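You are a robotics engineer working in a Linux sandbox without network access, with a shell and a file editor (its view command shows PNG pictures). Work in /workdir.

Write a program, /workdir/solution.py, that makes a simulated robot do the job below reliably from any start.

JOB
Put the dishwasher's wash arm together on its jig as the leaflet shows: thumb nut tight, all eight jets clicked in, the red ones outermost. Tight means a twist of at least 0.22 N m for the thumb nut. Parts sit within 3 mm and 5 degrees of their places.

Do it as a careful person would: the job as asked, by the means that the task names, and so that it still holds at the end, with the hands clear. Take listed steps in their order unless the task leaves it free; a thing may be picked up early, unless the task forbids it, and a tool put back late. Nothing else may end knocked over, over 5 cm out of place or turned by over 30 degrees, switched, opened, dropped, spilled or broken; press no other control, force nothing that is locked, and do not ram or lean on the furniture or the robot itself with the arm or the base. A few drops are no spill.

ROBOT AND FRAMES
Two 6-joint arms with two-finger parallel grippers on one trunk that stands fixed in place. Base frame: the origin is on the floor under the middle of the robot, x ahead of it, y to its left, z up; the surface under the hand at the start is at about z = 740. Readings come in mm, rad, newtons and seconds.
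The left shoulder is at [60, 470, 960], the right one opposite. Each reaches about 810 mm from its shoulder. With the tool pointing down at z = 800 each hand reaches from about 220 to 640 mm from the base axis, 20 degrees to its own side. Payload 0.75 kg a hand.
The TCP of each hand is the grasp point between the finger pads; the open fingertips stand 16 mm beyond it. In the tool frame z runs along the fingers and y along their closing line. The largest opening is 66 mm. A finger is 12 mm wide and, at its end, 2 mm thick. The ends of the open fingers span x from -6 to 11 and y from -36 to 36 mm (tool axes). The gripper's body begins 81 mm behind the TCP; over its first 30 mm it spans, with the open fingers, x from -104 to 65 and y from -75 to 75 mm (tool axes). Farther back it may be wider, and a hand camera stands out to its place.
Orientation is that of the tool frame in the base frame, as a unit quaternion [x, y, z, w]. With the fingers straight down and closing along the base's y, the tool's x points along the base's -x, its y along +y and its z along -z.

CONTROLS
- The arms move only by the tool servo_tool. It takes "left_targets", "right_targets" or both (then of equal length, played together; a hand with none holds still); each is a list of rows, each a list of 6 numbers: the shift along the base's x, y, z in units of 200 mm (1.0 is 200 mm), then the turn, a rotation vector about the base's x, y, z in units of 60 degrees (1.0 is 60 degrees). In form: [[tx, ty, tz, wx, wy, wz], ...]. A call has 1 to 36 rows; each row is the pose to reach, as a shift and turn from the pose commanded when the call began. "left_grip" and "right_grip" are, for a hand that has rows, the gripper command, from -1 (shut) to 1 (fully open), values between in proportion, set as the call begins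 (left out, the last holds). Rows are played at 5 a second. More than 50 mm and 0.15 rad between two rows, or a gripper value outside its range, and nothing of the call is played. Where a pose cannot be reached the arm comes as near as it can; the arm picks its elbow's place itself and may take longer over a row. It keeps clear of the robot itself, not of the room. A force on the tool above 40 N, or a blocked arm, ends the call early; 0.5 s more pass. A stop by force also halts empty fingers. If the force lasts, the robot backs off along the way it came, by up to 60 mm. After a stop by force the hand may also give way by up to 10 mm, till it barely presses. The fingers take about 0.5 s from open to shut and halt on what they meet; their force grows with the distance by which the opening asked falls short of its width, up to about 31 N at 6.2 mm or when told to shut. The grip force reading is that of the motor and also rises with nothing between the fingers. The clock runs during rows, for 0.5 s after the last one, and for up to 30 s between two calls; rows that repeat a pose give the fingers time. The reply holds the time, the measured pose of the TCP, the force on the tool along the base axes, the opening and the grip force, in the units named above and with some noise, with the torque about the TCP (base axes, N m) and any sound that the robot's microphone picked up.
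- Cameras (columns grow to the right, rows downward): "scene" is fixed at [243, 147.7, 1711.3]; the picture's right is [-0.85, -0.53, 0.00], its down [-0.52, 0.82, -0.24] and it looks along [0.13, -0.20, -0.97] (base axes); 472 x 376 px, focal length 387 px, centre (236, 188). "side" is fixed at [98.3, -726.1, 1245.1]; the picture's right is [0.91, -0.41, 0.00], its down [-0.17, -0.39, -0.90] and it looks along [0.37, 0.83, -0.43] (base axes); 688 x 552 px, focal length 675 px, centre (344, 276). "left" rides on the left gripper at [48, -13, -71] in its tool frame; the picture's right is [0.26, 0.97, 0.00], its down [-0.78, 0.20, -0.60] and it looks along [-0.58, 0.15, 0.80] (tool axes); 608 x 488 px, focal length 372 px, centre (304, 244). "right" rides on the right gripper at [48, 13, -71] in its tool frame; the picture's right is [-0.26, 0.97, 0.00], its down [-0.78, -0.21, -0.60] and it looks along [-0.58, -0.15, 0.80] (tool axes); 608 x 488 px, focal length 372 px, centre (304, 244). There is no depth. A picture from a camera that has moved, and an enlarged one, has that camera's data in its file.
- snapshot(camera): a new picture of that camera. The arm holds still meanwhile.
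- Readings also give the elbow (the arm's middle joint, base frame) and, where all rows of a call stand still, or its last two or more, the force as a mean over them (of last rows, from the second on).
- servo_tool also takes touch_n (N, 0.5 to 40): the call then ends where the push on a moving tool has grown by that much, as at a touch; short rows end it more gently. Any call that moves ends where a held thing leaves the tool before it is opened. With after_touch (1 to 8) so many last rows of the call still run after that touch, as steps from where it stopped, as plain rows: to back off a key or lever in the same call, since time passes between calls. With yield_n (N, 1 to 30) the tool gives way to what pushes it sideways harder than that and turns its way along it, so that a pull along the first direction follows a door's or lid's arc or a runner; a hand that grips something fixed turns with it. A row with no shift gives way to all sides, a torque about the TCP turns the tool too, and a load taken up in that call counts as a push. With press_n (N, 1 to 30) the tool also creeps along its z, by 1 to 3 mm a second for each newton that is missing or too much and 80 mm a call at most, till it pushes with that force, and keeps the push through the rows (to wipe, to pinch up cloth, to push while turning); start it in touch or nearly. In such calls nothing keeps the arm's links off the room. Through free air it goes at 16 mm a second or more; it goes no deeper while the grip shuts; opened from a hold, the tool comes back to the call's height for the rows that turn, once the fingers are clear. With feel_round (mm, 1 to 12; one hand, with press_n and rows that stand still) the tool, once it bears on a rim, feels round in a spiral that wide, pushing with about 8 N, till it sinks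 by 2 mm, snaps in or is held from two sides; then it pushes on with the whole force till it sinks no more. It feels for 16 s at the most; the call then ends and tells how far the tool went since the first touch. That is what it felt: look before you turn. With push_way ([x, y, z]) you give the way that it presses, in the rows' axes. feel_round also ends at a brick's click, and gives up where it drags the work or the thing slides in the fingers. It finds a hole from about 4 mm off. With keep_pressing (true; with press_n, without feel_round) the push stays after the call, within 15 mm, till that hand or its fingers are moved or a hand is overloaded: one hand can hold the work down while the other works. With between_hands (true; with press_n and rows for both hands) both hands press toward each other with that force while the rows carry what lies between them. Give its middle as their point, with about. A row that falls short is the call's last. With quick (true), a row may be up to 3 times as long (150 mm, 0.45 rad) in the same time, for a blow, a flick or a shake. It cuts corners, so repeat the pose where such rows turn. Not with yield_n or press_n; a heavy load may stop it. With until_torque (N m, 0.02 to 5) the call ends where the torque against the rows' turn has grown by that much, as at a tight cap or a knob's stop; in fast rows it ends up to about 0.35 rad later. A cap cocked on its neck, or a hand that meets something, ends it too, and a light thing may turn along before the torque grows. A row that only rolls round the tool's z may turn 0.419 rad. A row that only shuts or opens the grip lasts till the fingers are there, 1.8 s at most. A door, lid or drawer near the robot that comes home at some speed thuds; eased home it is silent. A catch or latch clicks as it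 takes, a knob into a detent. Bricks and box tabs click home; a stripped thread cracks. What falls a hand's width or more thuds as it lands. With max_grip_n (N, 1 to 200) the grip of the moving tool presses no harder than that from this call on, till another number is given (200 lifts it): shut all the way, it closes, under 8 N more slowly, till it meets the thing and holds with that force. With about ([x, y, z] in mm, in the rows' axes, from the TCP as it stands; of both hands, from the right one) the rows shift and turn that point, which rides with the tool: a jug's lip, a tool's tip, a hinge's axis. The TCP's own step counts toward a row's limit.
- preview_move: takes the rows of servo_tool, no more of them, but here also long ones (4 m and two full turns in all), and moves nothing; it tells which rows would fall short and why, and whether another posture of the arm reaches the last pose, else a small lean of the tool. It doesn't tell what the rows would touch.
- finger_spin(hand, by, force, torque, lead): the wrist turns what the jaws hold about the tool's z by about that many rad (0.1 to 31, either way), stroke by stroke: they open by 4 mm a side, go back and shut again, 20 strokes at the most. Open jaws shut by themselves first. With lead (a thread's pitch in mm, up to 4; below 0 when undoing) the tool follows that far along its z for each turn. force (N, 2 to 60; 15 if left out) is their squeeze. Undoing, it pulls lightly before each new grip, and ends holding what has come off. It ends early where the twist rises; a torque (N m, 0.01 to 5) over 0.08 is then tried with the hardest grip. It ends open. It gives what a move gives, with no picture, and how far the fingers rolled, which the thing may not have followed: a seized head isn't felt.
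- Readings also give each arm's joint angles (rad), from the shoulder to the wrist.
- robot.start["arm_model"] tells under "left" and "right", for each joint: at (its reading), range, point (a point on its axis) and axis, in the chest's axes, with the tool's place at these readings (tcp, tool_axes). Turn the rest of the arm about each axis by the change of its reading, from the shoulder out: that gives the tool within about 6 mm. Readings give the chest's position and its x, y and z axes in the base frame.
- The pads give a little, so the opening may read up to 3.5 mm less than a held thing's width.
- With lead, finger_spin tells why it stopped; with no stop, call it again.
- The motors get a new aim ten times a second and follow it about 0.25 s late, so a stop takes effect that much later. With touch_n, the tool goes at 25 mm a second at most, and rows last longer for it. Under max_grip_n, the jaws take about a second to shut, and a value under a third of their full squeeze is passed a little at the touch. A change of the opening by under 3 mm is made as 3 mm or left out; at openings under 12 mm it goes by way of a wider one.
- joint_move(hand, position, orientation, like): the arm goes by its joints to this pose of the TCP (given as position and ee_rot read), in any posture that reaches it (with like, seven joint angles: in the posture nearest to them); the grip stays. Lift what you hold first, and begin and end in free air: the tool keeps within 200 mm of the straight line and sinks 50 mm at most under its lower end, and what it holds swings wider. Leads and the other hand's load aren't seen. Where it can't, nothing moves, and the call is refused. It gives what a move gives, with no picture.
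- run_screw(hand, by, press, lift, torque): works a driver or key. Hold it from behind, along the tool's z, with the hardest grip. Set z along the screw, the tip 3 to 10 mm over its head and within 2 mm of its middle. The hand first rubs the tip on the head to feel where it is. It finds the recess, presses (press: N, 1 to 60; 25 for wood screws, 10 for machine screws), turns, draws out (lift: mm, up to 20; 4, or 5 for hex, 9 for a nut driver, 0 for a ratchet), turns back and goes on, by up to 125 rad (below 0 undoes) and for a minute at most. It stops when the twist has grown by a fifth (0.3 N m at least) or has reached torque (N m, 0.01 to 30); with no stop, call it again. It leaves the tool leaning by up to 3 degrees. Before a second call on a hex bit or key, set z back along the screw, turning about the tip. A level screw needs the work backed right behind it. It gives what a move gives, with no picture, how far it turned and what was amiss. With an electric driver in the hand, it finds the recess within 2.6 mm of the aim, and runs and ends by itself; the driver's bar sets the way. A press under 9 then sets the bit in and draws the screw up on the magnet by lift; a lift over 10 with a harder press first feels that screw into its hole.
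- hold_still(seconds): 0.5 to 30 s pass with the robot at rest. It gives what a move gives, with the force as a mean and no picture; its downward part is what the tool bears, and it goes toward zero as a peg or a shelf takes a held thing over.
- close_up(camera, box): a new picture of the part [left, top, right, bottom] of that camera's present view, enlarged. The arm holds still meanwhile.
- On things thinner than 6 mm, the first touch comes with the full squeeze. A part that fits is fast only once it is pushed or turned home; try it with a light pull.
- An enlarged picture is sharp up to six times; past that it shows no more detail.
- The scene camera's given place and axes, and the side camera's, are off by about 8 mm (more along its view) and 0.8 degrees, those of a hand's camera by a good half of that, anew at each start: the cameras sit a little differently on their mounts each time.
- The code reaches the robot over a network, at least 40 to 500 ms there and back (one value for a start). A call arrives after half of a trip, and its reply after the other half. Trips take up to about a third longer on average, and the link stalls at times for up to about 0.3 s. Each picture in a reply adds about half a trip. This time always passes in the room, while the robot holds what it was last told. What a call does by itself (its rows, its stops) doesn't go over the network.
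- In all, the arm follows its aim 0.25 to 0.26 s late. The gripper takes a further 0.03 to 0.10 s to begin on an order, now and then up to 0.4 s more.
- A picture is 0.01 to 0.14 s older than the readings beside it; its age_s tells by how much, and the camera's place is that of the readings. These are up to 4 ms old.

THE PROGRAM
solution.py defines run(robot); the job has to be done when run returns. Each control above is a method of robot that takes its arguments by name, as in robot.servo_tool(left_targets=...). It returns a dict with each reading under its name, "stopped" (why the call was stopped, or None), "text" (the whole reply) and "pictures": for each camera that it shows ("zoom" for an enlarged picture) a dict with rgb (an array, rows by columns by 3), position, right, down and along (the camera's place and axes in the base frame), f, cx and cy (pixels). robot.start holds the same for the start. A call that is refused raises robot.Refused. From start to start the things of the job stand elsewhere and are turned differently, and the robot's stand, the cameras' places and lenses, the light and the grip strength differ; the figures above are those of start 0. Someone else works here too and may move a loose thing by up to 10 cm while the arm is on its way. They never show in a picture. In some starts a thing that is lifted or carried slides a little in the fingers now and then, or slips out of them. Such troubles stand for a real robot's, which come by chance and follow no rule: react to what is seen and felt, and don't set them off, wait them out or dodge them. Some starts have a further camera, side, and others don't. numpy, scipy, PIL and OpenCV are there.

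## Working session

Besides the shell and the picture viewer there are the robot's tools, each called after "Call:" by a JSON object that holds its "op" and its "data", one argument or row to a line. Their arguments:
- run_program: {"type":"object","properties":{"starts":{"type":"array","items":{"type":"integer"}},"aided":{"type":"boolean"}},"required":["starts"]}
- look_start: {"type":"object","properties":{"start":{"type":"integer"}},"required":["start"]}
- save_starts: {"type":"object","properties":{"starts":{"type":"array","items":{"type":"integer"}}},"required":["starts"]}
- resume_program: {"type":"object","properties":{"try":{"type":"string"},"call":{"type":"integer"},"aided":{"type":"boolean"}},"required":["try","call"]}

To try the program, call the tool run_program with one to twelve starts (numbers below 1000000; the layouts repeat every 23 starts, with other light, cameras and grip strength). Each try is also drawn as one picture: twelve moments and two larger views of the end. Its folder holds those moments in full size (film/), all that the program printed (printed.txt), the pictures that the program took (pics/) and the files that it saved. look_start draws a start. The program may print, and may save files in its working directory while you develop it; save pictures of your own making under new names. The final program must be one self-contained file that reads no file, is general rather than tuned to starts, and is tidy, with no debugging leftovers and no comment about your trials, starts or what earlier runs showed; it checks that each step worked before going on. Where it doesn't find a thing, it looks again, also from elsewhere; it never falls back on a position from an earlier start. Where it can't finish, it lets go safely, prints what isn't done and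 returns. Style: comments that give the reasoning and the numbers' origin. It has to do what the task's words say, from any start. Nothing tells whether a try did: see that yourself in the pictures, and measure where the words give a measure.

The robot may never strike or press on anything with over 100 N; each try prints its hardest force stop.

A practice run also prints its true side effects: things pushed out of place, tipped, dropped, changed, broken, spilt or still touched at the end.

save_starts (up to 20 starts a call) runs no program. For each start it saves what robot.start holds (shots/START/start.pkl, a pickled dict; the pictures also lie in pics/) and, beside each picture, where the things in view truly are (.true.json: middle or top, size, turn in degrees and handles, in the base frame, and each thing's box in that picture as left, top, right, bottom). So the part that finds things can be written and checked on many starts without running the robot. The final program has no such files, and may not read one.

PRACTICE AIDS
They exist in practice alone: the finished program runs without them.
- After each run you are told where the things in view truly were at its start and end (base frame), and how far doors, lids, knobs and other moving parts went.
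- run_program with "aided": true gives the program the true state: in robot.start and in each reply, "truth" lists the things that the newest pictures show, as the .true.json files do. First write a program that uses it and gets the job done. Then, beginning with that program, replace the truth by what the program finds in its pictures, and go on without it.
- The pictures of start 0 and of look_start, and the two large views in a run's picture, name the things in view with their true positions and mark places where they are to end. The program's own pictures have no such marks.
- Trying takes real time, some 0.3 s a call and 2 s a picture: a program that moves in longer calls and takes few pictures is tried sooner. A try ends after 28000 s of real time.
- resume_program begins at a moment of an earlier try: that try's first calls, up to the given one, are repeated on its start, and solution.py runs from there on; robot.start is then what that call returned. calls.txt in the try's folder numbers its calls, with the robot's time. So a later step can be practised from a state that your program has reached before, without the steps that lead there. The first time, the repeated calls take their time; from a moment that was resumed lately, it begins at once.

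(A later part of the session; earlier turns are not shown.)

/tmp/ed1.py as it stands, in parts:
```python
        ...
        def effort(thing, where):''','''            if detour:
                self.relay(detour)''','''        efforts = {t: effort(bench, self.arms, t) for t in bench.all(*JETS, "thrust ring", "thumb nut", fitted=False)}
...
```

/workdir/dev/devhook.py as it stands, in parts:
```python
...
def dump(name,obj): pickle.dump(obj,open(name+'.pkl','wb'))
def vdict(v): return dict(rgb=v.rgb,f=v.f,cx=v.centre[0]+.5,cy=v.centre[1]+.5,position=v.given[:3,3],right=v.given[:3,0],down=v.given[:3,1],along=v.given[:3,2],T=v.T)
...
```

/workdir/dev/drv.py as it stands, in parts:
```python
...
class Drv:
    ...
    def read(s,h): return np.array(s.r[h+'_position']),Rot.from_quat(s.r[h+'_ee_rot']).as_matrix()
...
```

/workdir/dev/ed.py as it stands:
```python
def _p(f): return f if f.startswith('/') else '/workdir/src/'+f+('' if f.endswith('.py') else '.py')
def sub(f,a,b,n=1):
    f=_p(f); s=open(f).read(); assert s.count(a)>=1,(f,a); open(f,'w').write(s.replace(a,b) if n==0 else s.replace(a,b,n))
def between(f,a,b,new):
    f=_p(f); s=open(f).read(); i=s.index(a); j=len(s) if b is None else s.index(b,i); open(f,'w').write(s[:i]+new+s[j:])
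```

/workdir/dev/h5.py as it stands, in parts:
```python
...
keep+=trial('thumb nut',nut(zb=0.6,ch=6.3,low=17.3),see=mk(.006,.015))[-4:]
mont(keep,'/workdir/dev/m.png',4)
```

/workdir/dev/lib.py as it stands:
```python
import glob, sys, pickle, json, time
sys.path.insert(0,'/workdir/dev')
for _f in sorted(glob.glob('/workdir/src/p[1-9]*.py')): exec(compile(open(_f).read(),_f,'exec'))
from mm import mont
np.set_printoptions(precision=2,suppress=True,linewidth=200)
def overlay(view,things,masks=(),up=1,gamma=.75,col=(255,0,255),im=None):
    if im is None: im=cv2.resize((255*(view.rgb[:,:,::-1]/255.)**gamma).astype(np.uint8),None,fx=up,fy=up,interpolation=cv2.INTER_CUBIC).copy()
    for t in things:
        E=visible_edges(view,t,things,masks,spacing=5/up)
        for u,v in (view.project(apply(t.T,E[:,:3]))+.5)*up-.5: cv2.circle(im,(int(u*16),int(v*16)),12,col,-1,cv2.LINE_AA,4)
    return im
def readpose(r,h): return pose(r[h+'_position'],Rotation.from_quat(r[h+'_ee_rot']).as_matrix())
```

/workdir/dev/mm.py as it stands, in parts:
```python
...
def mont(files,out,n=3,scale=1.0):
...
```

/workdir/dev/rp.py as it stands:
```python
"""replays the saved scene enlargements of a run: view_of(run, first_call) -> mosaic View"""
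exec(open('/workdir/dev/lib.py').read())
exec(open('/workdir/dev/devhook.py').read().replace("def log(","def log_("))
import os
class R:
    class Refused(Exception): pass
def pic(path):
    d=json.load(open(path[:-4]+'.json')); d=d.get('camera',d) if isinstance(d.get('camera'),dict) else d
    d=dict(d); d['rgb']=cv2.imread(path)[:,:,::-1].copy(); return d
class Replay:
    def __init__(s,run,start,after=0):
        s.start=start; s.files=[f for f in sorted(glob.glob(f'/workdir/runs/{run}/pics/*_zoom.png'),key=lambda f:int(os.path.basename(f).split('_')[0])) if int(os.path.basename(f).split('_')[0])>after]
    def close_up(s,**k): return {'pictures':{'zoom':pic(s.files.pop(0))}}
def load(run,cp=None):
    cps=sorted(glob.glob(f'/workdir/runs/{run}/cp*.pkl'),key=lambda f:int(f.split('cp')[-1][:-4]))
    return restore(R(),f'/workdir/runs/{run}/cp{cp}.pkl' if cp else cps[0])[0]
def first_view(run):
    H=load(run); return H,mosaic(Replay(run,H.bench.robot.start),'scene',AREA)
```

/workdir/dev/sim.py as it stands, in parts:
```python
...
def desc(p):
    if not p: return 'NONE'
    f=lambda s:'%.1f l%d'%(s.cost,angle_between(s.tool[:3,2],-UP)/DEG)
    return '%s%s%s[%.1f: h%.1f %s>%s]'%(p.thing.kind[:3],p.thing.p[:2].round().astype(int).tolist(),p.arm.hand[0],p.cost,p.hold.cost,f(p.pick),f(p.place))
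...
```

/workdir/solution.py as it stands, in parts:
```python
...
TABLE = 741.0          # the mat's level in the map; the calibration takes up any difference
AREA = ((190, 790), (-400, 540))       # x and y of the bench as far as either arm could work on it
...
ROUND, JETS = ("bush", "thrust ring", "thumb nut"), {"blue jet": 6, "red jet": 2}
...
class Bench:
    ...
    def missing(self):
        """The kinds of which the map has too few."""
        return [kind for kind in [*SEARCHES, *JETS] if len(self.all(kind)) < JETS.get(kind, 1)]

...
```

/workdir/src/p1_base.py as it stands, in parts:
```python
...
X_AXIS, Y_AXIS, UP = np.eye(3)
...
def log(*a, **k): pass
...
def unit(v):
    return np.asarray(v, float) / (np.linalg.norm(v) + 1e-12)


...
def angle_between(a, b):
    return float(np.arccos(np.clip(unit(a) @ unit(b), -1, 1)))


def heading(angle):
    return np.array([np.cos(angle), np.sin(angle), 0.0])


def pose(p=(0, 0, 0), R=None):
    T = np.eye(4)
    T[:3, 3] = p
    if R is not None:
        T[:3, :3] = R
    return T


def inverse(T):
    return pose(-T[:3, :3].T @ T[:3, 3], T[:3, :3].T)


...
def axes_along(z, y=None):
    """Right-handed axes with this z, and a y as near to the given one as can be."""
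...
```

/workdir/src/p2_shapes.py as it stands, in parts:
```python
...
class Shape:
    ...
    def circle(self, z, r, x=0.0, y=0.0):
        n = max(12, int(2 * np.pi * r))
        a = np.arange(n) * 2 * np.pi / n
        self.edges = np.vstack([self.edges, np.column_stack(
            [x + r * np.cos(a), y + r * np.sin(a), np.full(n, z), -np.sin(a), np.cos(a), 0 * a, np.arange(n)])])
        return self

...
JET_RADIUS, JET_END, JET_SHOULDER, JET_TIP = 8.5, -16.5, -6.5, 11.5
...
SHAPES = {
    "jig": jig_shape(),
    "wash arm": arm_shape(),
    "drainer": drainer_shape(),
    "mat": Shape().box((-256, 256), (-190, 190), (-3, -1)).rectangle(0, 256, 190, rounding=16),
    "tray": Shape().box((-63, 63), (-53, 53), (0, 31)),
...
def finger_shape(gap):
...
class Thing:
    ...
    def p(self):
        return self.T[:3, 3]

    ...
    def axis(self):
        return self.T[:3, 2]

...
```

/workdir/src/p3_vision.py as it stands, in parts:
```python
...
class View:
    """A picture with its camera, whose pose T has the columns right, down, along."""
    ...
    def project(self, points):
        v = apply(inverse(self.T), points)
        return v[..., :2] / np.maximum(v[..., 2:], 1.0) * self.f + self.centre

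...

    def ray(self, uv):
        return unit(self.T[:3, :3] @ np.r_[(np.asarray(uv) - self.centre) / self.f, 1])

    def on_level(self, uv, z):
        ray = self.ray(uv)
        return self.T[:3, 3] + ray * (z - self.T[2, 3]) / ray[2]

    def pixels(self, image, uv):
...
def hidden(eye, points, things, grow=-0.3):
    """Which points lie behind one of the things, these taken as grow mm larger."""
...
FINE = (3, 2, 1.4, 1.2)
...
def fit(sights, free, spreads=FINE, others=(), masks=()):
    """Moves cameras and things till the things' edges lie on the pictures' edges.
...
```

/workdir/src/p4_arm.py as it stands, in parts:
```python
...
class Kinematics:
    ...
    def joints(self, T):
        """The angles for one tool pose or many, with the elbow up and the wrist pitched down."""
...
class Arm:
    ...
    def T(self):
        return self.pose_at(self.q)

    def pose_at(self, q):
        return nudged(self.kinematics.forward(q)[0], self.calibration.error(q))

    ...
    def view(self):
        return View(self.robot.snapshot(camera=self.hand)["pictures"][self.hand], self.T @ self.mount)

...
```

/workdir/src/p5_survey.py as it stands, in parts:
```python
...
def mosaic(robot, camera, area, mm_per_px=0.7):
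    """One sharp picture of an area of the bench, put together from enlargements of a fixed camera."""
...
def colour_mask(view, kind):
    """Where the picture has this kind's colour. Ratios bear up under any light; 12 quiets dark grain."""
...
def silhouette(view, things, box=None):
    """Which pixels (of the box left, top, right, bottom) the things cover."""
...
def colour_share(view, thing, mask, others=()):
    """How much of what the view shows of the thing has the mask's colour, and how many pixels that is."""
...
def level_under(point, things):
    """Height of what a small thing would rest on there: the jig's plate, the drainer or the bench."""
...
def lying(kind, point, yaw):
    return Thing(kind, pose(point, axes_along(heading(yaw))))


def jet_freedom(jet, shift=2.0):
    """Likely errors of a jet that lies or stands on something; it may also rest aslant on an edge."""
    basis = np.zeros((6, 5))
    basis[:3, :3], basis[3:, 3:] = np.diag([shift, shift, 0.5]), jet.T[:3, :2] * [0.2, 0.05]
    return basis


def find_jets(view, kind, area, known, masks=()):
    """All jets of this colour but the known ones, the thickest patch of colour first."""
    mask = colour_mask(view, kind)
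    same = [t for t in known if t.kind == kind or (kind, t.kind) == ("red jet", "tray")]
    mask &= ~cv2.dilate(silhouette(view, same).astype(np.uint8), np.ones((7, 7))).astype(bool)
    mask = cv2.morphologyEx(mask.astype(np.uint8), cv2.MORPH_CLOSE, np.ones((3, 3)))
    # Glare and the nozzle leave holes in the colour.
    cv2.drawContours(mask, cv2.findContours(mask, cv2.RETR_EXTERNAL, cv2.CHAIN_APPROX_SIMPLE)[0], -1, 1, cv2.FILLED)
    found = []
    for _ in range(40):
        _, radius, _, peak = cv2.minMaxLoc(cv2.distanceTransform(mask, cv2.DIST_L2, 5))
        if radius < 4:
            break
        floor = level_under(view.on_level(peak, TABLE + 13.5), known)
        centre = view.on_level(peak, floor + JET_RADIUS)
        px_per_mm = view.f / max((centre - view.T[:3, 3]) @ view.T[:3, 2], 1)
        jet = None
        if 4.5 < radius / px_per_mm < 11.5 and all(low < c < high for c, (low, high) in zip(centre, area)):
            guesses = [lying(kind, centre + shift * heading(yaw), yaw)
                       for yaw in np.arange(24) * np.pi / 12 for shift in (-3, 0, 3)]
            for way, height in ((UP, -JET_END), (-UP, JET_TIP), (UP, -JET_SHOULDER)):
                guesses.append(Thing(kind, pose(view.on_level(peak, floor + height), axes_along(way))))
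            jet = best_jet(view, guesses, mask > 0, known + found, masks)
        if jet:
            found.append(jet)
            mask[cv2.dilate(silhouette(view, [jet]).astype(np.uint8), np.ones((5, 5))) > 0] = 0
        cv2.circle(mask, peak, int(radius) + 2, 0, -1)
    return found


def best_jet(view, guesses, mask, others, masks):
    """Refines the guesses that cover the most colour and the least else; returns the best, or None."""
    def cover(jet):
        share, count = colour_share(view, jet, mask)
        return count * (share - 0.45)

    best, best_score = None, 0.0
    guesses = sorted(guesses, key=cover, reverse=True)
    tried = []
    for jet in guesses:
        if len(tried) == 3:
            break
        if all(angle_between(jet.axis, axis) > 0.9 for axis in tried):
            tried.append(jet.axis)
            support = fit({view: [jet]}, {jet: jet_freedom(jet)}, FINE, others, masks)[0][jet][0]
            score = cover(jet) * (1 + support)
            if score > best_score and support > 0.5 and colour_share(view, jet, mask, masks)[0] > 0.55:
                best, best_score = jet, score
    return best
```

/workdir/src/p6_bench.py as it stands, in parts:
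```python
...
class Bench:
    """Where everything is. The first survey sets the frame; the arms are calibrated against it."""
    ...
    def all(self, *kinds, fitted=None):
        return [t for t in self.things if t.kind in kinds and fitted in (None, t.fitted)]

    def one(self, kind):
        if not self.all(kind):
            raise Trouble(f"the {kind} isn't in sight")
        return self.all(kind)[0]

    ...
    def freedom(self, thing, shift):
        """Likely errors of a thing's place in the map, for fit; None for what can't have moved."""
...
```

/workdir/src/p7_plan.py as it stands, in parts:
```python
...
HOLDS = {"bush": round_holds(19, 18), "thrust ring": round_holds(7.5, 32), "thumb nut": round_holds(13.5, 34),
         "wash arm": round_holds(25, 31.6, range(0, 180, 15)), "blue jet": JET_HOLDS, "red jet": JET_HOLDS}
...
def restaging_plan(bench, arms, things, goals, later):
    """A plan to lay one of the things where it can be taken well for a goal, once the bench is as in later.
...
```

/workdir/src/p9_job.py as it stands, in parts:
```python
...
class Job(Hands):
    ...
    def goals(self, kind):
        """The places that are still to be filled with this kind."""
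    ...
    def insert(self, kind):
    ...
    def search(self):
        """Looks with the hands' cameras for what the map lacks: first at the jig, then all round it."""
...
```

```bash
cd /workdir && for s in 25 46 52 54; do echo "=== $s"; grep -n -E 'detour|plan |CHECKPOINT (stock|DONE make)|searched|refound' runs/034_start$s/log.txt | sed 's/  */ /g; s/\[ /[/g; s/ \]/]/g; s/\. / /g; s/\.\]/]/g' | uniq -f2 | head -34 | cut -c1-120; done
```

```text
=== 25
11: 105 CHECKPOINT stock call 60 clock 109.60
12: 118 detour blue jet [526 -127 749] r[5.6: 1.8 l14 g5 > 3.6 l15 g14]
37: 181 CHECKPOINT DONE make room call 90 clock 164.80
38: 182 plan bush [299 269 741] l[2.0: 0.6 l20 g14 > 1.1 l20 g14]
76: 278 plan wash arm [582 73 741] l[3.0: 1.3 l30 g14 > 1.0 l30 g14]
176: 475 searched ['blue jet']
231: 704 CHECKPOINT stock call 331 clock 613.80
233: 705 CHECKPOINT DONE make room call 331 clock 613.80
234: 705 plan thrust ring [323 -196 741] r[1.9: 0.6 l15 g14 > 1.0 l15 g14]
267: 793 plan thumb nut [340 -51 741] r[1.9: 0.7 l13 g14 > 1.0 l15 g14]
417:1199 plan blue jet [389 -133 750] r[2.2: 1.0 l45 g14 > 1.2 l45 g14]
454:1274 detour blue jet [286 -58 749] r[4.6: 0.9 l0 g14 > 3.7 l0 g14]
474:1317 plan blue jet [370 -93 750] r[2.2: 1.0 l45 g14 > 1.2 l45 g14]
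510:1395 detour blue jet [439 173 749] l[4.1: 0.8 l13 g14 > 3.1 l15 g14]
530:1441 plan blue jet [431 208 750] l[2.1: 1.0 l45 g14 > 1.2 l45 g14]
567:1520 detour blue jet [432 59 749] l[5.0: 1.3 l6 g9 > 3.7 l0 g14]
590:1579 plan blue jet [431 207 750] l[2.2: 1.0 l45 g14 > 1.2 l45 g14]
593:1588 #118 refound [array([-1.22, 1.66, 0.44])] 6.11
624:1668 detour blue jet [406 -21 749] r[5.6: 2.0 l15 g14 > 3.6 l0 g14]
647:1712 plan blue jet [390 -33 750] r[2.4: 1.1 l45 g14 > 1.3 l45 g14]
687:1800 searched ['blue jet']
714:1854 searched []
715:1854 CHECKPOINT stock call 898 clock 1706.10
716:1866 detour blue jet [457 54 755] l[8.7: 1.1 l18 g16 > 5.3 l20 g21]
724:1897 searched ['blue jet']
806:2043 CHECKPOINT stock call 1024 clock 1984.80
812:2063 searched ['blue jet']
894:2215 CHECKPOINT stock call 1145 clock 2242.90
900:2237 searched ['blue jet']
982:2391 CHECKPOINT stock call 1266 clock 2502.80
988:2414 searched ['blue jet']
1051:2527 searched []
1052:2527 CHECKPOINT stock call 1364 clock 2708.90
1058:2559 searched ['blue jet']
=== 46
11: 102 CHECKPOINT stock call 60 clock 92.60
12: 131 CHECKPOINT DONE make room call 60 clock 92.60
13: 132 plan bush [457 -239 741] r[1.6: 0.6 l10 g14 > 0.9 l10 g14]
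51: 200 plan wash arm [556 -54 741] r[2.8: 1.5 l25 g14 > 0.9 l25 g14]
88: 284 CHECKPOINT DONE make room call 139 clock 204.00
89: 284 plan thrust ring [356 -163 741] r[1.6: 0.6 l10 g14 > 0.9 l10 g14]
121: 352 plan thumb nut [362 -227 741] r[1.5: 0.6 l10 g14 > 0.8 l10 g14]
247: 784 detour blue jet [330 -97 749] r[4.0: 0.7 l2 g14 > 3.3 l0 g14]
267: 829 plan blue jet [365 -127 750] r[2.1: 1.0 l45 g14 > 1.1 l45 g14]
270: 839 #045 refound [array([0.21, 0.1 , -0.11])] 1.06
303: 909 detour blue jet [364 195 749] l[5.6: 0.9 l19 g9 > 4.5 l15 g14]
323: 950 plan blue jet [547 174 750] l[2.4: 1.1 l45 g14 > 1.2 l45 g14]
358:1028 detour blue jet [431 125 749] l[4.9: 0.9 l2 g14 > 4.0 l15 g9]
380:1068 plan blue jet [427 135 750] l[2.5: 1.2 l45 g9 > 1.3 l45 g14]
416:1134 detour blue jet [388 -79 749] r[3.9: 0.7 l16 g14 > 3.0 l15 g14]
436:1185 plan blue jet [386 -87 750] r[2.2: 1.0 l45 g14 > 1.2 l45 g14]
477:1249 detour blue jet [254 156 749] l[6.9: 1.6 l14 g9 > 5.4 l15 g9]
499:1304 plan blue jet [428 114 750] l[3.2: 1.8 l45 g5 > 1.4 l45 g14]
547:1412 searched ['blue jet']
550:1416 searched []
551:1416 CHECKPOINT stock call 698 clock 1144.00
557:1454 searched ['blue jet']
560:1457 searched []
561:1457 CHECKPOINT stock call 718 clock 1175.40
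567:1493 searched ['blue jet']
570:1497 searched []
571:1497 CHECKPOINT stock call 738 clock 1206.80
577:1533 searched ['blue jet']
580:1537 searched []
581:1537 CHECKPOINT stock call 758 clock 1237.70
587:1572 searched ['blue jet']
590:1576 searched []
591:1576 CHECKPOINT stock call 778 clock 1268.50
597:1611 searched ['blue jet']
=== 52
11: 110 CHECKPOINT stock call 60 clock 94.20
12: 136 CHECKPOINT DONE make room call 60 clock 94.20
13: 137 plan bush [395 60 741] l[1.8: 0.7 l15 g14 > 0.9 l15 g14]
52: 197 plan wash arm [623 136 741] l[3.4: 1.7 l25 g14 > 1.2 l25 g14]
57: 233 CHECKPOINT stock call 124 clock 191.20
58: 234 plan wash arm [623 136 741] l[3.4: 1.7 l25 g14 > 1.2 l25 g14]
153: 440 CHECKPOINT DONE make room call 230 clock 324.20
154: 440 plan thrust ring [479 -135 741] r[4.0: 0.9 l40 g14 > 1.7 l40 g14]
186: 517 plan thumb nut [515 -71 741] r[4.0: 1.1 l46 g14 > 1.3 l45 g14]
313: 939 plan blue jet [421 -110 750] r[3.5: 2.2 l46 g14 > 1.3 l45 g14]
355:1028 plan blue jet [305 218 749] r[4.0: 2.6 l45 g14 > 1.4 l45 g9]
410:1129 detour blue jet [462 258 750] l[4.1: 0.8 l0 g9 > 3.3 l0 g14]
432:1169 plan blue jet [492 321 750] l[2.3: 1.1 l45 g14 > 1.2 l45 g14]
465:1227 detour blue jet [423 -12 749] r[5.3: 1.3 l4 g14 > 3.9 l0 g14]
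489:1271 plan blue jet [434 -38 750] l[2.6: 1.4 l45 g14 > 1.2 l45 g14]
524:1343 detour blue jet [482 230 749] l[5.9: 1.9 l21 g5 > 3.9 l15 g14]
550:1388 plan blue jet [413 321 750] l[2.4: 1.1 l45 g9 > 1.2 l45 g14]
580:1442 detour blue jet [701 195 749] l[10.5: 1.8 l44 g14 > 8.2 l45 g14]
605:1482 detour blue jet [653 240 750] l[6.5: 2.3 l21 g5 > 4.1 l15 g14]
630:1518 plan blue jet [554 321 750] l[2.4: 1.0 l45 g14 > 1.4 l45 g9]
663:1578 plan red jet [366 -41 749] r[3.7: 2.4 l47 g14 > 1.3 l45 g14]
699:1688 searched ['red jet']
781:1829 CHECKPOINT stock call 973 clock 1560.80
787:1847 searched ['red jet']
869:1983 CHECKPOINT stock call 1093 clock 1788.70
875:2000 searched ['red jet']
957:2131 CHECKPOINT stock call 1214 clock 2017.20
963:2150 searched ['red jet']
1045:2292 CHECKPOINT stock call 1334 clock 2246.00
1051:2312 searched ['red jet']
1133:2451 CHECKPOINT stock call 1455 clock 2475.80
1139:2467 searched ['red jet']
1160:2496 searched []
1161:2496 CHECKPOINT stock call 1498 clock 2543.90
=== 54
11: 104 CHECKPOINT stock call 57 clock 107.60
12: 108 CHECKPOINT DONE make room call 57 clock 107.60
13: 109 plan bush [364 -152 741] r[2.3: 0.7 l25 g14 > 1.1 l25 g14]
48: 171 plan wash arm [629 -23 741] r[7.4: 4.5 l40 g14 > 1.6 l40 g14]
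93: 279 CHECKPOINT DONE make room call 143 clock 244.60
94: 280 plan thrust ring [525 -215 741] r[2.3: 0.7 l20 g14 > 1.2 l20 g14]
129: 374 plan thumb nut [344 -222 741] r[2.1: 0.6 l25 g14 > 1.0 l25 g14]
326: 946 plan blue jet [336 -40 750] r[4.2: 3.0 l44 g14 > 1.2 l45 g14]
367:1034 detour blue jet [428 -189 750] r[3.9: 0.7 l0 g14 > 3.3 l0 g14]
386:1084 plan blue jet [413 -159 750] r[2.2: 0.9 l45 g14 > 1.3 l45 g14]
420:1155 detour blue jet [460 194 749] l[4.3: 0.9 l2 g9 > 3.4 l0 g14]
440:1198 plan blue jet [470 222 750] l[2.5: 1.3 l45 g14 > 1.2 l45 g14]
473:1273 detour blue jet [403 -15 749] r[4.9: 1.2 l0 g14 > 3.8 l0 g14]
495:1324 plan blue jet [415 -119 750] r[2.3: 0.9 l45 g14 > 1.3 l45 g14]
527:1396 detour blue jet [447 -47 749] r[5.5: 1.5 l15 g9 > 4.0 l0 g14]
551:1436 plan blue jet [414 -80 750] l[2.7: 1.4 l45 g14 > 1.3 l45 g14]
638:1581 CHECKPOINT stock call 744 clock 1280.50
662:1651 CHECKPOINT stock call 780 clock 1335.40
666:1675 CHECKPOINT stock call 789 clock 1335.40
670:1695 CHECKPOINT stock call 798 clock 1335.40
674:1715 CHECKPOINT stock call 807 clock 1335.40
678:1735 CHECKPOINT stock call 816 clock 1335.40
682:1755 CHECKPOINT stock call 825 clock 1335.40
686:1775 CHECKPOINT stock call 834 clock 1335.40
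```

```bash
cd /workdir && dev/L 034_start25 128 166 | sed 's/ M \[.*\] lead/ lead/' | cut -c1-150; echo; dev/L 034_start54 596 640 | sed 's/ M \[.*\] lead/ lead/' | cut -c1-150
```

```text
 401 #035 in place wash arm 0.71 [-0.38 0.35 6.06] 2.07
 402 r [2.09 -1. -27.34] [-2.4 1.8 0.8] [-4. 15. 4. 10. -18. 1.] [-1. 1. -1. 1. 1. -1.]
 403 r [2.1 -1.15 -23.01] [-3.4 3.4 0.9] [-1. 23. -9. 11. -12. -1.] [1. 1. -1. 1. 1. -1.]
 404 r [0.51 -0.03 -18.79] [-3.5 2.9 1.1] [-1. 22. -5. 10. -16. -1.] [1. 1. -1. 1. -1. -1.]
 405 r [-0.1 0.12 -13.97] [-2.4 2.3 0.1] [-1. 22. -4. 7. -15. 2.] [1. 1. -1. 1. -1. -1.]
 406 r [-0.74 0.71 -8.96] [-3.3 3.5 0.9] [-0. 21. -2. 4. -12. 5.] [1. 1. -1. -1. -1. -1.]
 407 r [0.43 -0.19 -4.97] [0.9 -1.3 0.6] [-1. 23. 4. 6. -18. 8.] [1. 1. 1. -1. -1. 1.]
 408 r [0.84 -0.52 -1.88] [0.4 -1.4 1.] [-2. 27. -2. 11. -17. 7.] [1. 1. 1. -1. -1. 1.]
 410 r [0.05 -1.51 0.86] [-0.6 1.3 0.1] [-5. 26. -3. 8. -18. 8.] [-1. 1. 1. 1. -1. 1.]
 412 r [-0.27 -0.88 1.17] [-4.3 5.7 0.4] [-5. 25. -10. 7. -14. 8.] [-1. 0.91 -1. 1. 1. 1.]
 414 reach 9 [-0.52 0.3 0.75 -0.14 0.01 0.04]
 415 press off [0.83 -1.37 6.9] tilt 0.3 F [1. -1.3 2.] lead [-3. 23. 10. 1. -22. 11.]
 416 press off [1.27 -1.45 5.98] tilt 0.5 F [0.1 -0.2 5.8] lead [-2. 26. 11. 4. -21. 13.]
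 418 press off [1.49 -1.84 5.59] tilt 0.7 F [3.8 -3.6 15.] lead [-3. 37. 18. 15. -13. -1.]
 420 press off [1.6 -1.55 5.09] tilt 0.9 F [5.6 -5.9 15.8] lead [-3. 53. 14. 20. 2. 4.]
 423 press off [-0.5 0.6 0.26] tilt 0.3 F [4.3 -4.5 14.9] lead [-3. 65. 2. 25. 13. -4.]
 426 press off [-0.73 0.93 0.28] tilt 0.2 F [2.3 -3.2 17.3] lead [-2. 81. -2. 25. 18. 1.]
 428 press off [-1.15 1.17 0.19] tilt 0.2 F [2.1 -3.5 26.7] lead [-2. 96. 1. 27. 16. -12.]
 431 press off [-1.15 1.18 0.18] tilt 0.2 F [-1.6 0.9 26.5] lead [-0. 113. -2. 23. 23. -3.]
 435 press off [-1.06 1.17 0.19] tilt 0.3 F [-0.6 -0.2 29.] lead [-2. 126. 7. 28. 20. -12.]
 438 press off [-0.97 1.18 0.1] tilt 0.3 F [4.6 -5.1 38.5] lead [-1. 140. 7. 25. 25. -3.]
 440 TROUBLE put the wash arm on row 1 steps farther than a row can; nothing moved CRASH Traceback (most recent call last):
 File "solution.py", line 2109, in work
 step(kind)
 ~~~~^^^^^^
 File "solution.py", line 1951, in stack
 self.press_home(thing, self.goals(kind)[0], 2.5 + self.rises(kind)[0])
 ~~~~~~~~~~~~~~~^^^^^^^^^^^^^^^^^^^^^^^^^^^^^^^^^^^^^^^^^^^^^^^^^^^^^^^
 File "solution.py", line 1920, in press_home
 borne = arm.press(shifted(tool, min(goal[2, 3] - thing.p[2], 0) * UP), edge, 34)
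 File "solution.py", line 854, in press
 self.send([self.q + self.lead + loaded(0.75 * felt)])
 ~~~~~~~~~^^^^^^^^^^^^^^^^^^^^^^^^^^^^^^^^^^^^^^^^^^^^
 File "solution.py", line 727, in send
 self.reply = self.robot.servo_tool(**{f"{self.hand}_targets": rows}, **options)
 ~~~~~~~~~~~~~~~~~~~~~^^^^^^^^^^^^^^^^^^^^^^^^^^^^^^^^^^^^^^^^^^^^^
 File "solution.py", line 2150, in g
 s.n+=1; _P[0]=s; rep=f(**kw); s.clock=rep.get('clock',s.clock)
 ~^^^^^^

1533 r [-0.29 0.92 -14.25] [-2.8 2.4 1.3] [11. 9. 16. -13. -18. 14.] [-1. 1. -1. -1. -1. 1.]
1534 r [0.54 0.14 -8.93] [-1.6 1.2 1.4] [12. 9. 17. -21. -20. 23.] [-1. 1. -1. -1. -1. 1.]
1534 r [0.69 0.11 -5.18] [-1.3 0.4 2.] [14. 12. 16. -23. -23. 23.] [1. 1. -1. -1. -1. 1.]
1535 reach 7 [0.7 0.13 -0.88 0.08 0. 0.17]
1538 press off [-0.2 -0.26 2.33] tilt 0.3 F [-3.1 1.1 2.9] lead [13. 13. 18. -21. -30. 21.]
1540 press off [1.58 -0.46 2.28] tilt 0.6 F [-1.2 0. 3.1] lead [13. 15. 18. -13. -23. 9.]
1542 press off [2.04 -0.49 2.21] tilt 0.8 F [0.1 -1.1 4.3] lead [13. 19. 17. -4. -18. 6.]
1545 press off [1.77 -0.15 2.1] tilt 0.6 F [1.4 -2.3 9.2] lead [13. 33. 18. 11. -10. 5.]
1547 press off [1.53 0.17 1.91] tilt 0.4 F [5.8 -5.8 14.8] lead [10. 42. 29. 13. -19. 13.]
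1549 press off [1.53 0.21 1.74] tilt 0.4 F [6. -3.4 20.3] lead [12. 57. 27. 24. -9. 9.]
1552 press off [1.54 0.3 1.73] tilt 0.4 F [6.5 -6.8 22.9] lead [11. 66. 36. 29. -17. 5.]
1554 press off [1.54 0.38 1.74] tilt 0.4 F [4.8 -5.5 25.6] lead [11. 80. 34. 38. -8. 6.]
1557 press off [1.58 0.46 1.65] tilt 0.5 F [7.2 -5.5 29.1] lead [9. 90. 42. 41. -13. 1.]
1560 press off [1.57 0.49 1.59] tilt 0.5 F [6.4 -5.9 35.] lead [11. 102. 40. 45. -4. 13.]
1561 TROUBLE click in a blue jet row 1 steps farther than a row can; nothing moved CRASH Traceback (most recent call last):
 File "solution.py", line 2109, in work
 step(kind)
 ~~~~^^^^^^
 File "solution.py", line 2051, in insert
 self.press_home(jet, hole, 0.5)
 ~~~~~~~~~~~~~~~^^^^^^^^^^^^^^^^
 File "solution.py", line 1920, in press_home
 borne = arm.press(shifted(tool, min(goal[2, 3] - thing.p[2], 0) * UP), edge, 34)
 File "solution.py", line 854, in press
 self.send([self.q + self.lead + loaded(0.75 * felt)])
 ~~~~~~~~~^^^^^^^^^^^^^^^^^^^^^^^^^^^^^^^^^^^^^^^^^^^^
 File "solution.py", line 727, in send
 self.reply = self.robot.servo_tool(**{f"{self.hand}_targets": rows}, **options)
 ~~~~~~~~~~~~~~~~~~~~~^^^^^^^^^^^^^^^^^^^^^^^^^^^^^^^^^^^^^^^^^^^^^
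 File "solution.py", line 2150, in g
 s.n+=1; _P[0]=s; rep=f(**kw); s.clock=rep.get('clock',s.clock)
 ~^^^^^^
 ~~~~~~~~~~~~^^
Refused: row 1 steps farther than a row can; nothing moved

1564 TEXT servo_tool stopped in row 1 (left hand): the force on the tool passed its limit at 49 N (the readings are from after the stop); the commande
1581 #089 in place blue jet 0.81 [-0.01 36.45 2.1] 0.13
1581 #090 in place red jet 0.55 None None
1581 CHECKPOINT stock call 744 clock 1280.50
1589 #091 look left unsure 0.007 score 0.88 [0. 0.03 -0. -0.03 -0.08 -0.]
1590 #092 in place blue jet 0.82 [0.61 -0.13 -0.56] 0.53
```

```bash
cd /workdir && cat > dev/c1.py <<'E'
exec(open('/workdir/dev/rp.py').read())
for run,cp,xy in (('034_start46',60,(460,-122)),('031_start23',None,(460,-135)),('034_start52',60,(540,140)),('031_start29',None,(540,130)),('034_start25',60,(478,64)),('034_start48',None,(478,64)),('034_start54',57,(313,272)),('034_start54',780,(313,272)),('031_start31',None,(313,262))):
    H=load(run,cp); b=H.bench
    for t in b.things:
        if t.kind in SHAPES: t.shape=SHAPES[t.kind]
    jet=min(b.all(*JETS),key=lambda t:np.linalg.norm(t.p[:2]-xy)); jig=b.one('jig')
    finished=copy.copy(b); finished.things=([t for t in b.things if t.fitted or t.kind not in HOLDS]+[Thing(k,g) for k in HOLDS for g in H.goals(k)])
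    t0=time.time(); e=effort(b,H.arms,jet),effort(finished,H.arms,jet); p=restaging_plan(b,H.arms,jet,H.goals(jet.kind),b)
    print(run,cp,'jet-jig',jet.p-jig.p,'axis',jet.axis,'effort',np.array(e),desc(p),'%.0fs'%(time.time()-t0),'missing',b.missing(),'area',b.area.ravel().round())
E
OMP_NUM_THREADS=1 python dev/c1.py
```

```text
034_start46 60 jet-jig [-15.09 -74.17  12.54] axis [-0.03  0.01  1.  ] effort [ 5.65 16.  ] NONE 8s missing [] area [ 223.  692. -342.  403.]
031_start23 None jet-jig [-11.88 -75.23  14.43] axis [-0.94  0.33 -0.01] effort [ 3.55 16.  ] blue jet [ 451. -139.  755.] r[6.4: 3.5 l45 g5 > 2.9 l45 g14] 2s missing [] area [ 218.  684. -359.  383.]
034_start52 60 jet-jig [19.81 40.42 17.49] axis [ 0.04 -0.19 -0.98] effort [16. 16.] NONE 7s missing [] area [ 274.  739. -195.  548.]
031_start29 None jet-jig [19.17 37.94 14.45] axis [-0.31 -0.95 -0.02] effort [ 1.74 16.  ] red jet [529. 149. 755.] l[5.3: 1.6 l13 g9 > 3.6 l15 g14] 1s missing [] area [ 260.  726. -178.  565.]
034_start25 60 jet-jig [ 5.57 82.41 22.49] axis [ 0.12 -0.02  0.99] effort [16. 16.] NONE 8s missing [] area [ 228.  697. -310.  435.]
034_start48 None jet-jig [ 3.74 80.62 14.48] axis [-0.1  1.   0. ] effort [ 3.17 16.  ] blue jet [465.  84. 755.] l[6.8: 3.2 l15 g5 > 3.6 l0 g14] 2s missing [] area [ 214.  682. -293.  452.]
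034_start54 57 jet-jig [-210.02  269.09   11.44] axis [-0.    0.01 -1.  ] effort [1.55 1.55] NONE 5s missing [] area [ 270.  740. -296.  450.]
034_start54 780 jet-jig [-210.    269.01   11.46] axis [-0.    0.01 -1.  ] effort [1.55 1.55] NONE 6s missing [] area [ 270.  740. -296.  450.]
031_start31 None jet-jig [-208.86  269.77   11.44] axis [ 0.01 -0.   -1.  ] effort [1.58 1.58] blue jet [324. 264. 752.] l[8.7: 1.1 l44 g14 > 7.1 l45 g14] 2s missing [] area [ 297.  767. -297.  448.]
```

```bash
cd /workdir && cat > dev/c2.py <<'E'
exec(open('/workdir/dev/rp.py').read())
ims=[]
for run,xy in (('034_start46',(460,-122)),('034_start52',(540,140)),('034_start25',(478,64)),('034_start30',(488,90))):
    H,v=first_view(run); b=H.bench; v.T=b.scene_camera
    pickle.dump(vdict(v),open(f'/workdir/dev/v_{run}.pkl','wb'))
    jet=min(b.all(*JETS),key=lambda t:np.linalg.norm(t.p[:2]-xy)); c=v.project(jet.p).astype(int)
    cut=lambda im,k:im[k*(c[1]-37):k*(c[1]+37),k*(c[0]-37):k*(c[0]+37)]
    ims.append([cut(overlay(v,[],up=4,gamma=1),4),cut(overlay(v,[jet,b.one('jig')],up=4,gamma=1),4),cut(cv2.resize(np.dstack([colour_mask(v,jet.kind)*np.uint8(255)]*3),None,fx=4,fy=4,interpolation=0),4)])
mont([r[k] for k in range(3) for r in ims],'/workdir/dev/m.png',4)
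E
OMP_NUM_THREADS=1 python dev/c2.py
```

```text
(no output)
```

View /workdir/dev/m.png

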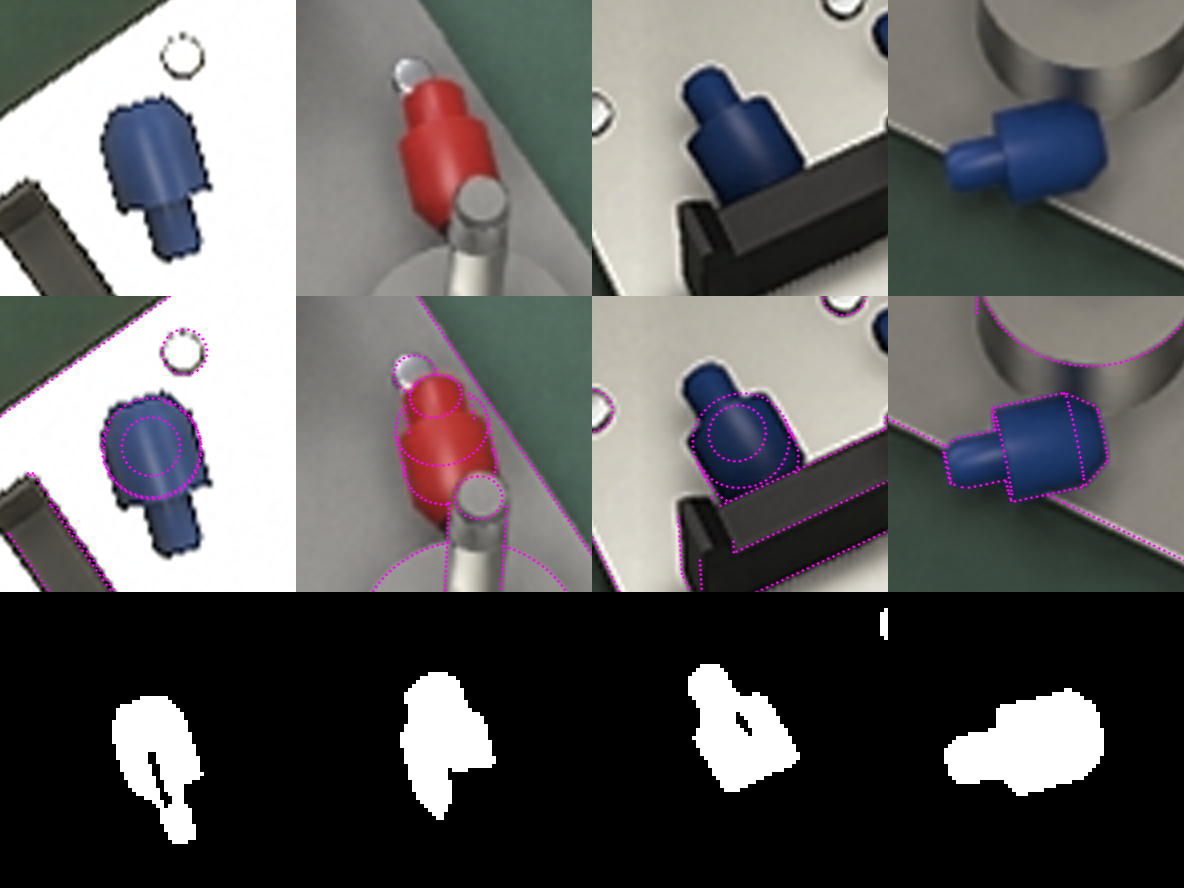

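```bash
cd /workdir && cat > dev/c3.py <<'E'
"""collects first surveys + calibration views of all whole runs into dev/set/RUN.pkl"""
exec(open('/workdir/dev/rp.py').read())
os.makedirs('/workdir/dev/set',exist_ok=True)
for d in sorted(glob.glob('/workdir/runs/0[23]*')):
    run=os.path.basename(d)
    if run<'025' or os.path.exists(f'/workdir/dev/set/{run}.pkl') or not os.path.exists(d+'/log.txt'): continue
    L=open(d+'/log.txt').read().splitlines(); st=[l for l in L if 'CHECKPOINT stock' in l]
    if not st or ' mount ' not in ''.join(L[:3]): continue
    n=int(st[0].split('call')[1].split()[0]); H=load(run,n)
    calls=[l.split() for l in open(d+'/calls.txt')]
    shots=[int(c[0]) for c in calls if len(c)>3 and c[3] in('snapshot','close_up')]
    files=[f for f in sorted(glob.glob(d+'/pics/*.png'),key=lambda f:int(os.path.basename(f).split('_')[0])) if not os.path.basename(f).startswith('000_')]
    files=files[:sum(s<=n for s in shots)]
    scene=mosaic(Replay(run,H.bench.robot.start),'scene',AREA); views=[]
    for arm in H.arms:
        s=H.bench.robot.start; M=inverse(readpose(s,arm.hand))@View(s['pictures'][arm.hand]).given; last=None
        for f in [f for f in files if f.endswith(arm.hand+'.png')][::-1]:
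            v=View(pic(f)); q=arm.kinematics.joints(v.given@inverse(M))
            if any(np.abs(q-x['q']).max()<.03 for x in views if x['hand']==arm.hand): continue
            views.append(dict(file=f,q=q,hand=arm.hand,tool=arm.pose_at(q),mount=arm.mount))
    pickle.dump(dict(scene=vdict(scene),views=views,n=n),open(f'/workdir/dev/set/{run}.pkl','wb')); print(run,len(views),end='; ')
E
OMP_NUM_THREADS=1 python dev/c3.py; cat dev/w7.py; python - <<'E'
import json,glob
f=glob.glob('/workdir/shots/8/**/*scene*.true.json',recursive=True); print(f); print(str(json.load(open(f[0])))[:600])
E
```

```text
025_start10 6; 025_start4 6; 025_start6 6; 025_start7 6; 025_start8 6; 025_start9 6; 031_start23 6; 031_start24 7; 031_start25 6; 031_start26 7; 031_start27 6; 031_start28 6; 031_start29 6; 031_start30 7; 031_start31 8; 031_start32 6; 031_start33 6; 031_start34 6; 034_start25 8; 034_start29 8; 034_start30 9; 034_start46 8; 034_start47 8; 034_start48 8; 034_start49 9; 034_start50 8; 034_start51 8; 034_start52 8; 034_start53 9; 034_start54 8; """first survey replayed on saved runs, compared with the truth at the start"""
exec(open('/workdir/dev/rp.py').read())
from multiprocessing import Pool
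def one(run):
    st={'pictures':{'scene':pic(f'/workdir/runs/{run}/pics/000_scene.png')}}
    f=f'/workdir/runs/{run}/view.pkl'
    if os.path.exists(f): v=View(pickle.load(open(f,'rb')))
    else: v=mosaic(Replay(run,st),'scene',AREA); pickle.dump(vdict(v),open(f,'wb'))
    b=Bench(None); t0=time.time(); b.survey(view=v)
    sup=fit({v:b.things},{},(1.2,))[0]
    miss=[k for k in list(SEARCHES)+['tray'] if not b.all(k)]+[k for k,n in JETS.items() for _ in range(n-len(b.all(k)))]
    return '%s cam %s t%d low %s %s'%(run,step_between(v.given,v.T)[:3].round(),time.time()-t0,[(t.kind[:4],round(float(s),2)) for t,(s,n) in sup.items() if s<.68 and t.kind!='tray'],'MISSING %s'%miss if miss else '')
runs=[os.path.basename(r) for a in sys.argv[1:] for r in sorted(glob.glob('/workdir/runs/'+a+'*'))]
for s in Pool(2).imap(one,runs): print(s,flush=True)
['/workdir/shots/8/pics/000_scene.true.json']
{'time_s': 0.0, 'things': [{'name': 'bearing bush', 'centre': [364.0, -162.0, 758.0], 'size': [34.0, 34.0, 34.0], 'yaw': -150.0, 'tilt': 0, 'foot_top_z': [741.0, 775.0], 'box': [273, 177, 286, 190]}, {'name': 'wash arm', 'centre': [630.0, -36.0, 755.0], 'size': [344.0, 32.0, 28.0], 'yaw': 93.0, 'tilt': 0, 'foot_top_z': [741.0, 769.0], 'box': [147, 85, 267, 132]}, {'name': 'thrust ring', 'centre': [524.0, -227.0, 747.0], 'size': [32.0, 32.0, 12.0], 'yaw': 138.0, 'tilt': 0, 'foot_top_z': [741.0, 753.0], 'box': [278, 118, 286, 131]}, {'name': 'thumb nut', 'centre': [344.0, -231.0, 750.0], 'size':
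```

```bash
cd /workdir && cat > dev/c4.py <<'E'
"""jet finding on saved surveys: errors after the scene view, and after the calibration views (if Bench.mend exists)"""
exec(open('/workdir/dev/rp.py').read())
from multiprocessing import Pool
def errors(b,run):
    lay=int(run.split('start')[1])%23; tr=[t for t in json.load(open(f'/workdir/shots/{lay}/pics/000_scene.true.json'))['things'] if t['name'] in JETS]
    jig=b.one('jig').p; off=np.r_[np.round((jig[:2]-[420,-60])/50)*50+[420,-60]-jig[:2],0]; out=[]; jets=b.all(*JETS)
    for t in tr:
        d=[np.linalg.norm((j.p-2.5*j.axis+off-t['centre'])*[1,1,.7]) if j.kind==t['name'] else 99 for j in jets]; i=np.argmin(d)
        standing=t['foot_top_z'][1]-t['foot_top_z'][0]>25
        if d[i]>(4+np.linalg.norm(t['centre'][:2]-jig[:2])/150) or (abs(jets[i].axis[2])>.7)!=standing: out.append('%s(%d,%d) e%.0f z%.1f'%(t['name'][0],*t['centre'][:2],d[i],jets[i].axis[2]))
    return out
def one(f):
    run=os.path.basename(f)[:-4]; S=pickle.load(open(f,'rb')); H=load(run,S['n']); b=H.bench
    v=View(S['scene'],b.scene_camera); b.things=[t for t in b.things if t.kind not in JETS]; t0=time.time(); b.search(v); t1=time.time()
    e1=errors(b,run); e2=None
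    if hasattr(b,'mend'):
        for x in sorted(S['views'],key=lambda x:x['file']):
            v=View(pic(x['file']),x['tool']@x['mount']); masks=[Thing('fingers',x['tool'],finger_shape(50))]
            poses={t:t.T for t in b.things}
            free={t:b.freedom(t,.7) for t in b.things}; free={(v,):np.diag([1,1,1,.004,.004,.004]),**{t:k for t,k in free.items() if k is not None}}
            support=fit({v:b.things},free,FINE,masks=masks)[0]
            for t in b.things: t.T=poses[t]
            b.mend(v,support,masks)
        e2=errors(b,run)
    return run,e1,e2,t1-t0,time.time()-t1
if __name__=='__main__':
    R_=list(Pool(2).imap(one,sorted(glob.glob('/workdir/dev/set/*.pkl'))))
    for r in R_:
        if r[1] or r[2]: print(r[0],r[1],'->',r[2])
    print('bad',sum(len(r[1]) for r in R_),sum(len(r[2] or []) for r in R_),'time',np.mean([r[3:] for r in R_],0))
E
OMP_NUM_THREADS=1 python dev/c4.py
```

```text
031_start25 ['b(474,68) e4 z1.0'] -> None
031_start26 ['r(330,349) e2 z0.0'] -> None
031_start30 ['b(552,110) e68 z0.0'] -> None
031_start31 ['b(313,260) e6 z1.0'] -> None
034_start25 ['b(474,68) e4 z1.0'] -> None
034_start30 ['b(552,110) e68 z0.0'] -> None
034_start46 ['b(460,-135) e6 z1.0'] -> None
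034_start49 ['r(330,349) e2 z0.0'] -> None
034_start52 ['r(540,130) e6 z1.0'] -> None
034_start53 ['b(552,110) e68 z-0.0'] -> None
bad 10 0 time [0.29 0.  ]
```

```bash
cd /workdir && python - <<'E'
import json
for s in range(12):
    for t in json.load(open(f'/workdir/shots/{s}/pics/000_scene.true.json'))['things']:
        if 'jet' in t['name'] and 'drainer' not in t['name'] and (t['foot_top_z'][1]-t['foot_top_z'][0]>24 or t['tilt']<70 or t['tilt']>110): print(s,t['name'],t['centre'],t['tilt'],t['foot_top_z'],t['size'])
E
python - <<'E'
import sys; sys.path.insert(0,'/workdir/dev')
from ed import *
between('p5_survey',"def find_jets(view","def best_jet(",'''def find_jets(view, kind, area, known, masks=()):
    """All jets of this colour but the known ones, the thickest patch of colour first."""
    mask = colour_mask(view, kind)
    same = [t for t in known if t.kind == kind or (kind, t.kind) == ("red jet", "tray")]
    mask &= ~cv2.dilate(silhouette(view, same).astype(np.uint8), np.ones((7, 7))).astype(bool)
    mask = cv2.morphologyEx(mask.astype(np.uint8), cv2.MORPH_CLOSE, np.ones((3, 3)))
    # Glare and the nozzle leave holes in the colour.
    cv2.drawContours(mask, cv2.findContours(mask, cv2.RETR_EXTERNAL, cv2.CHAIN_APPROX_SIMPLE)[0], -1, 1, cv2.FILLED)
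    found = []
    for _ in range(40):
        _, radius, _, peak = cv2.minMaxLoc(cv2.distanceTransform(mask, cv2.DIST_L2, 5))
        if radius < 4:
            break
        floor = level_under(view.on_level(peak, TABLE + 13.5), known)
        centre = view.on_level(peak, floor + JET_RADIUS)
        px_per_mm = view.f / max((centre - view.T[:3, 3]) @ view.T[:3, 2], 1)
        jet = None
        if 4 < radius / px_per_mm < 11.5 and all(low < c < high for c, (low, high) in zip(centre, area)):
            guesses = [lying(kind, centre + shift * heading(yaw), yaw)
                       for yaw in np.arange(24) * np.pi / 12 for shift in (-3, 0, 3, 6)]
            for way, height in ((UP, -JET_END), (-UP, JET_TIP), (UP, -JET_SHOULDER)):
                guesses.append(Thing(kind, pose(view.on_level(peak, floor + height), axes_along(way))))
            jet = best_jet(view, guesses, mask > 0, known + found, masks)
        if jet:
            found.append(jet)
            mask[cv2.dilate(silhouette(view, [jet]).astype(np.uint8), np.ones((5, 5))) > 0] = 0
        cv2.circle(mask, peak, int(radius) + 2, 0, -1)
    return found


''')
between('p5_survey',"def best_jet(",None,'''def best_jet(view, guesses, mask, others, masks):
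    """Refines the guesses that cover the most colour and the least else; returns the best, or None."""
    # The colour fades a pixel short of the outline, and what lies behind other things counts neither way.
    worth = cv2.dilate(mask.astype(np.uint8), np.ones((3, 3))) - np.float32(0.45)
    near = np.argwhere(cv2.dilate(silhouette(view, guesses).astype(np.uint8), np.ones((9, 9))) & (worth < 0))
    points = view.on_level(near[:, ::-1], np.median([jet.p[2] for jet in guesses]) + 3)
    worth[tuple(near[hidden(view.T[:3, 3], points, [*others, *masks])].T)] = 0

    def cover(jet):
        return np.prod(colour_share(view, jet, worth))

    best, best_score, tried = None, 0.0, []
    for jet in sorted(guesses, key=cover, reverse=True):
        if len(tried) < 3 and all(angle_between(jet.axis, axis) > 0.9 for axis in tried):
            tried.append(jet.axis)
            support = fit({view: [jet]}, {jet: jet_freedom(jet)}, FINE, others, masks)[0][jet][0]
            score = cover(jet) * (1 + support)
            if score > best_score and support > 0.45 and colour_share(view, jet, worth)[0] > 0.2:
                best, best_score = jet, score
    return best


''')
sub('p3_vision','''    def ray(self, uv):
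        return unit(self.T[:3, :3] @ np.r_[(np.asarray(uv) - self.centre) / self.f, 1])

    def on_level(self, uv, z):
        ray = self.ray(uv)
        return self.T[:3, 3] + ray * (z - self.T[2, 3]) / ray[2]
''','''    def on_level(self, uv, z):
        rays = (uv - self.centre) / self.f @ self.T[:3, :2].T + self.T[:3, 2]
        return self.T[:3, 3] + rays * (z - self.T[2, 3]) / rays[..., 2:]
''')
E
grep -n "\.ray(" src/*.py; OMP_NUM_THREADS=1 python dev/c4.py
```

```text
3 red jet [330.0, 349.0, 749.0] 76 [736.0, 762.0] [17.0, 17.0, 28.0]
8 blue jet [313.0, 260.0, 754.0] 180 [740.0, 768.0] [17.0, 17.0, 28.0]
031_start26 ['r(330,349) e2 z0.0'] -> None
031_start30 ['b(552,110) e6 z0.0'] -> None
034_start30 ['b(552,110) e6 z0.0'] -> None
034_start49 ['r(330,349) e2 z0.0'] -> None
034_start53 ['b(552,110) e6 z0.0'] -> None
bad 5 0 time [0.42 0.  ]
```

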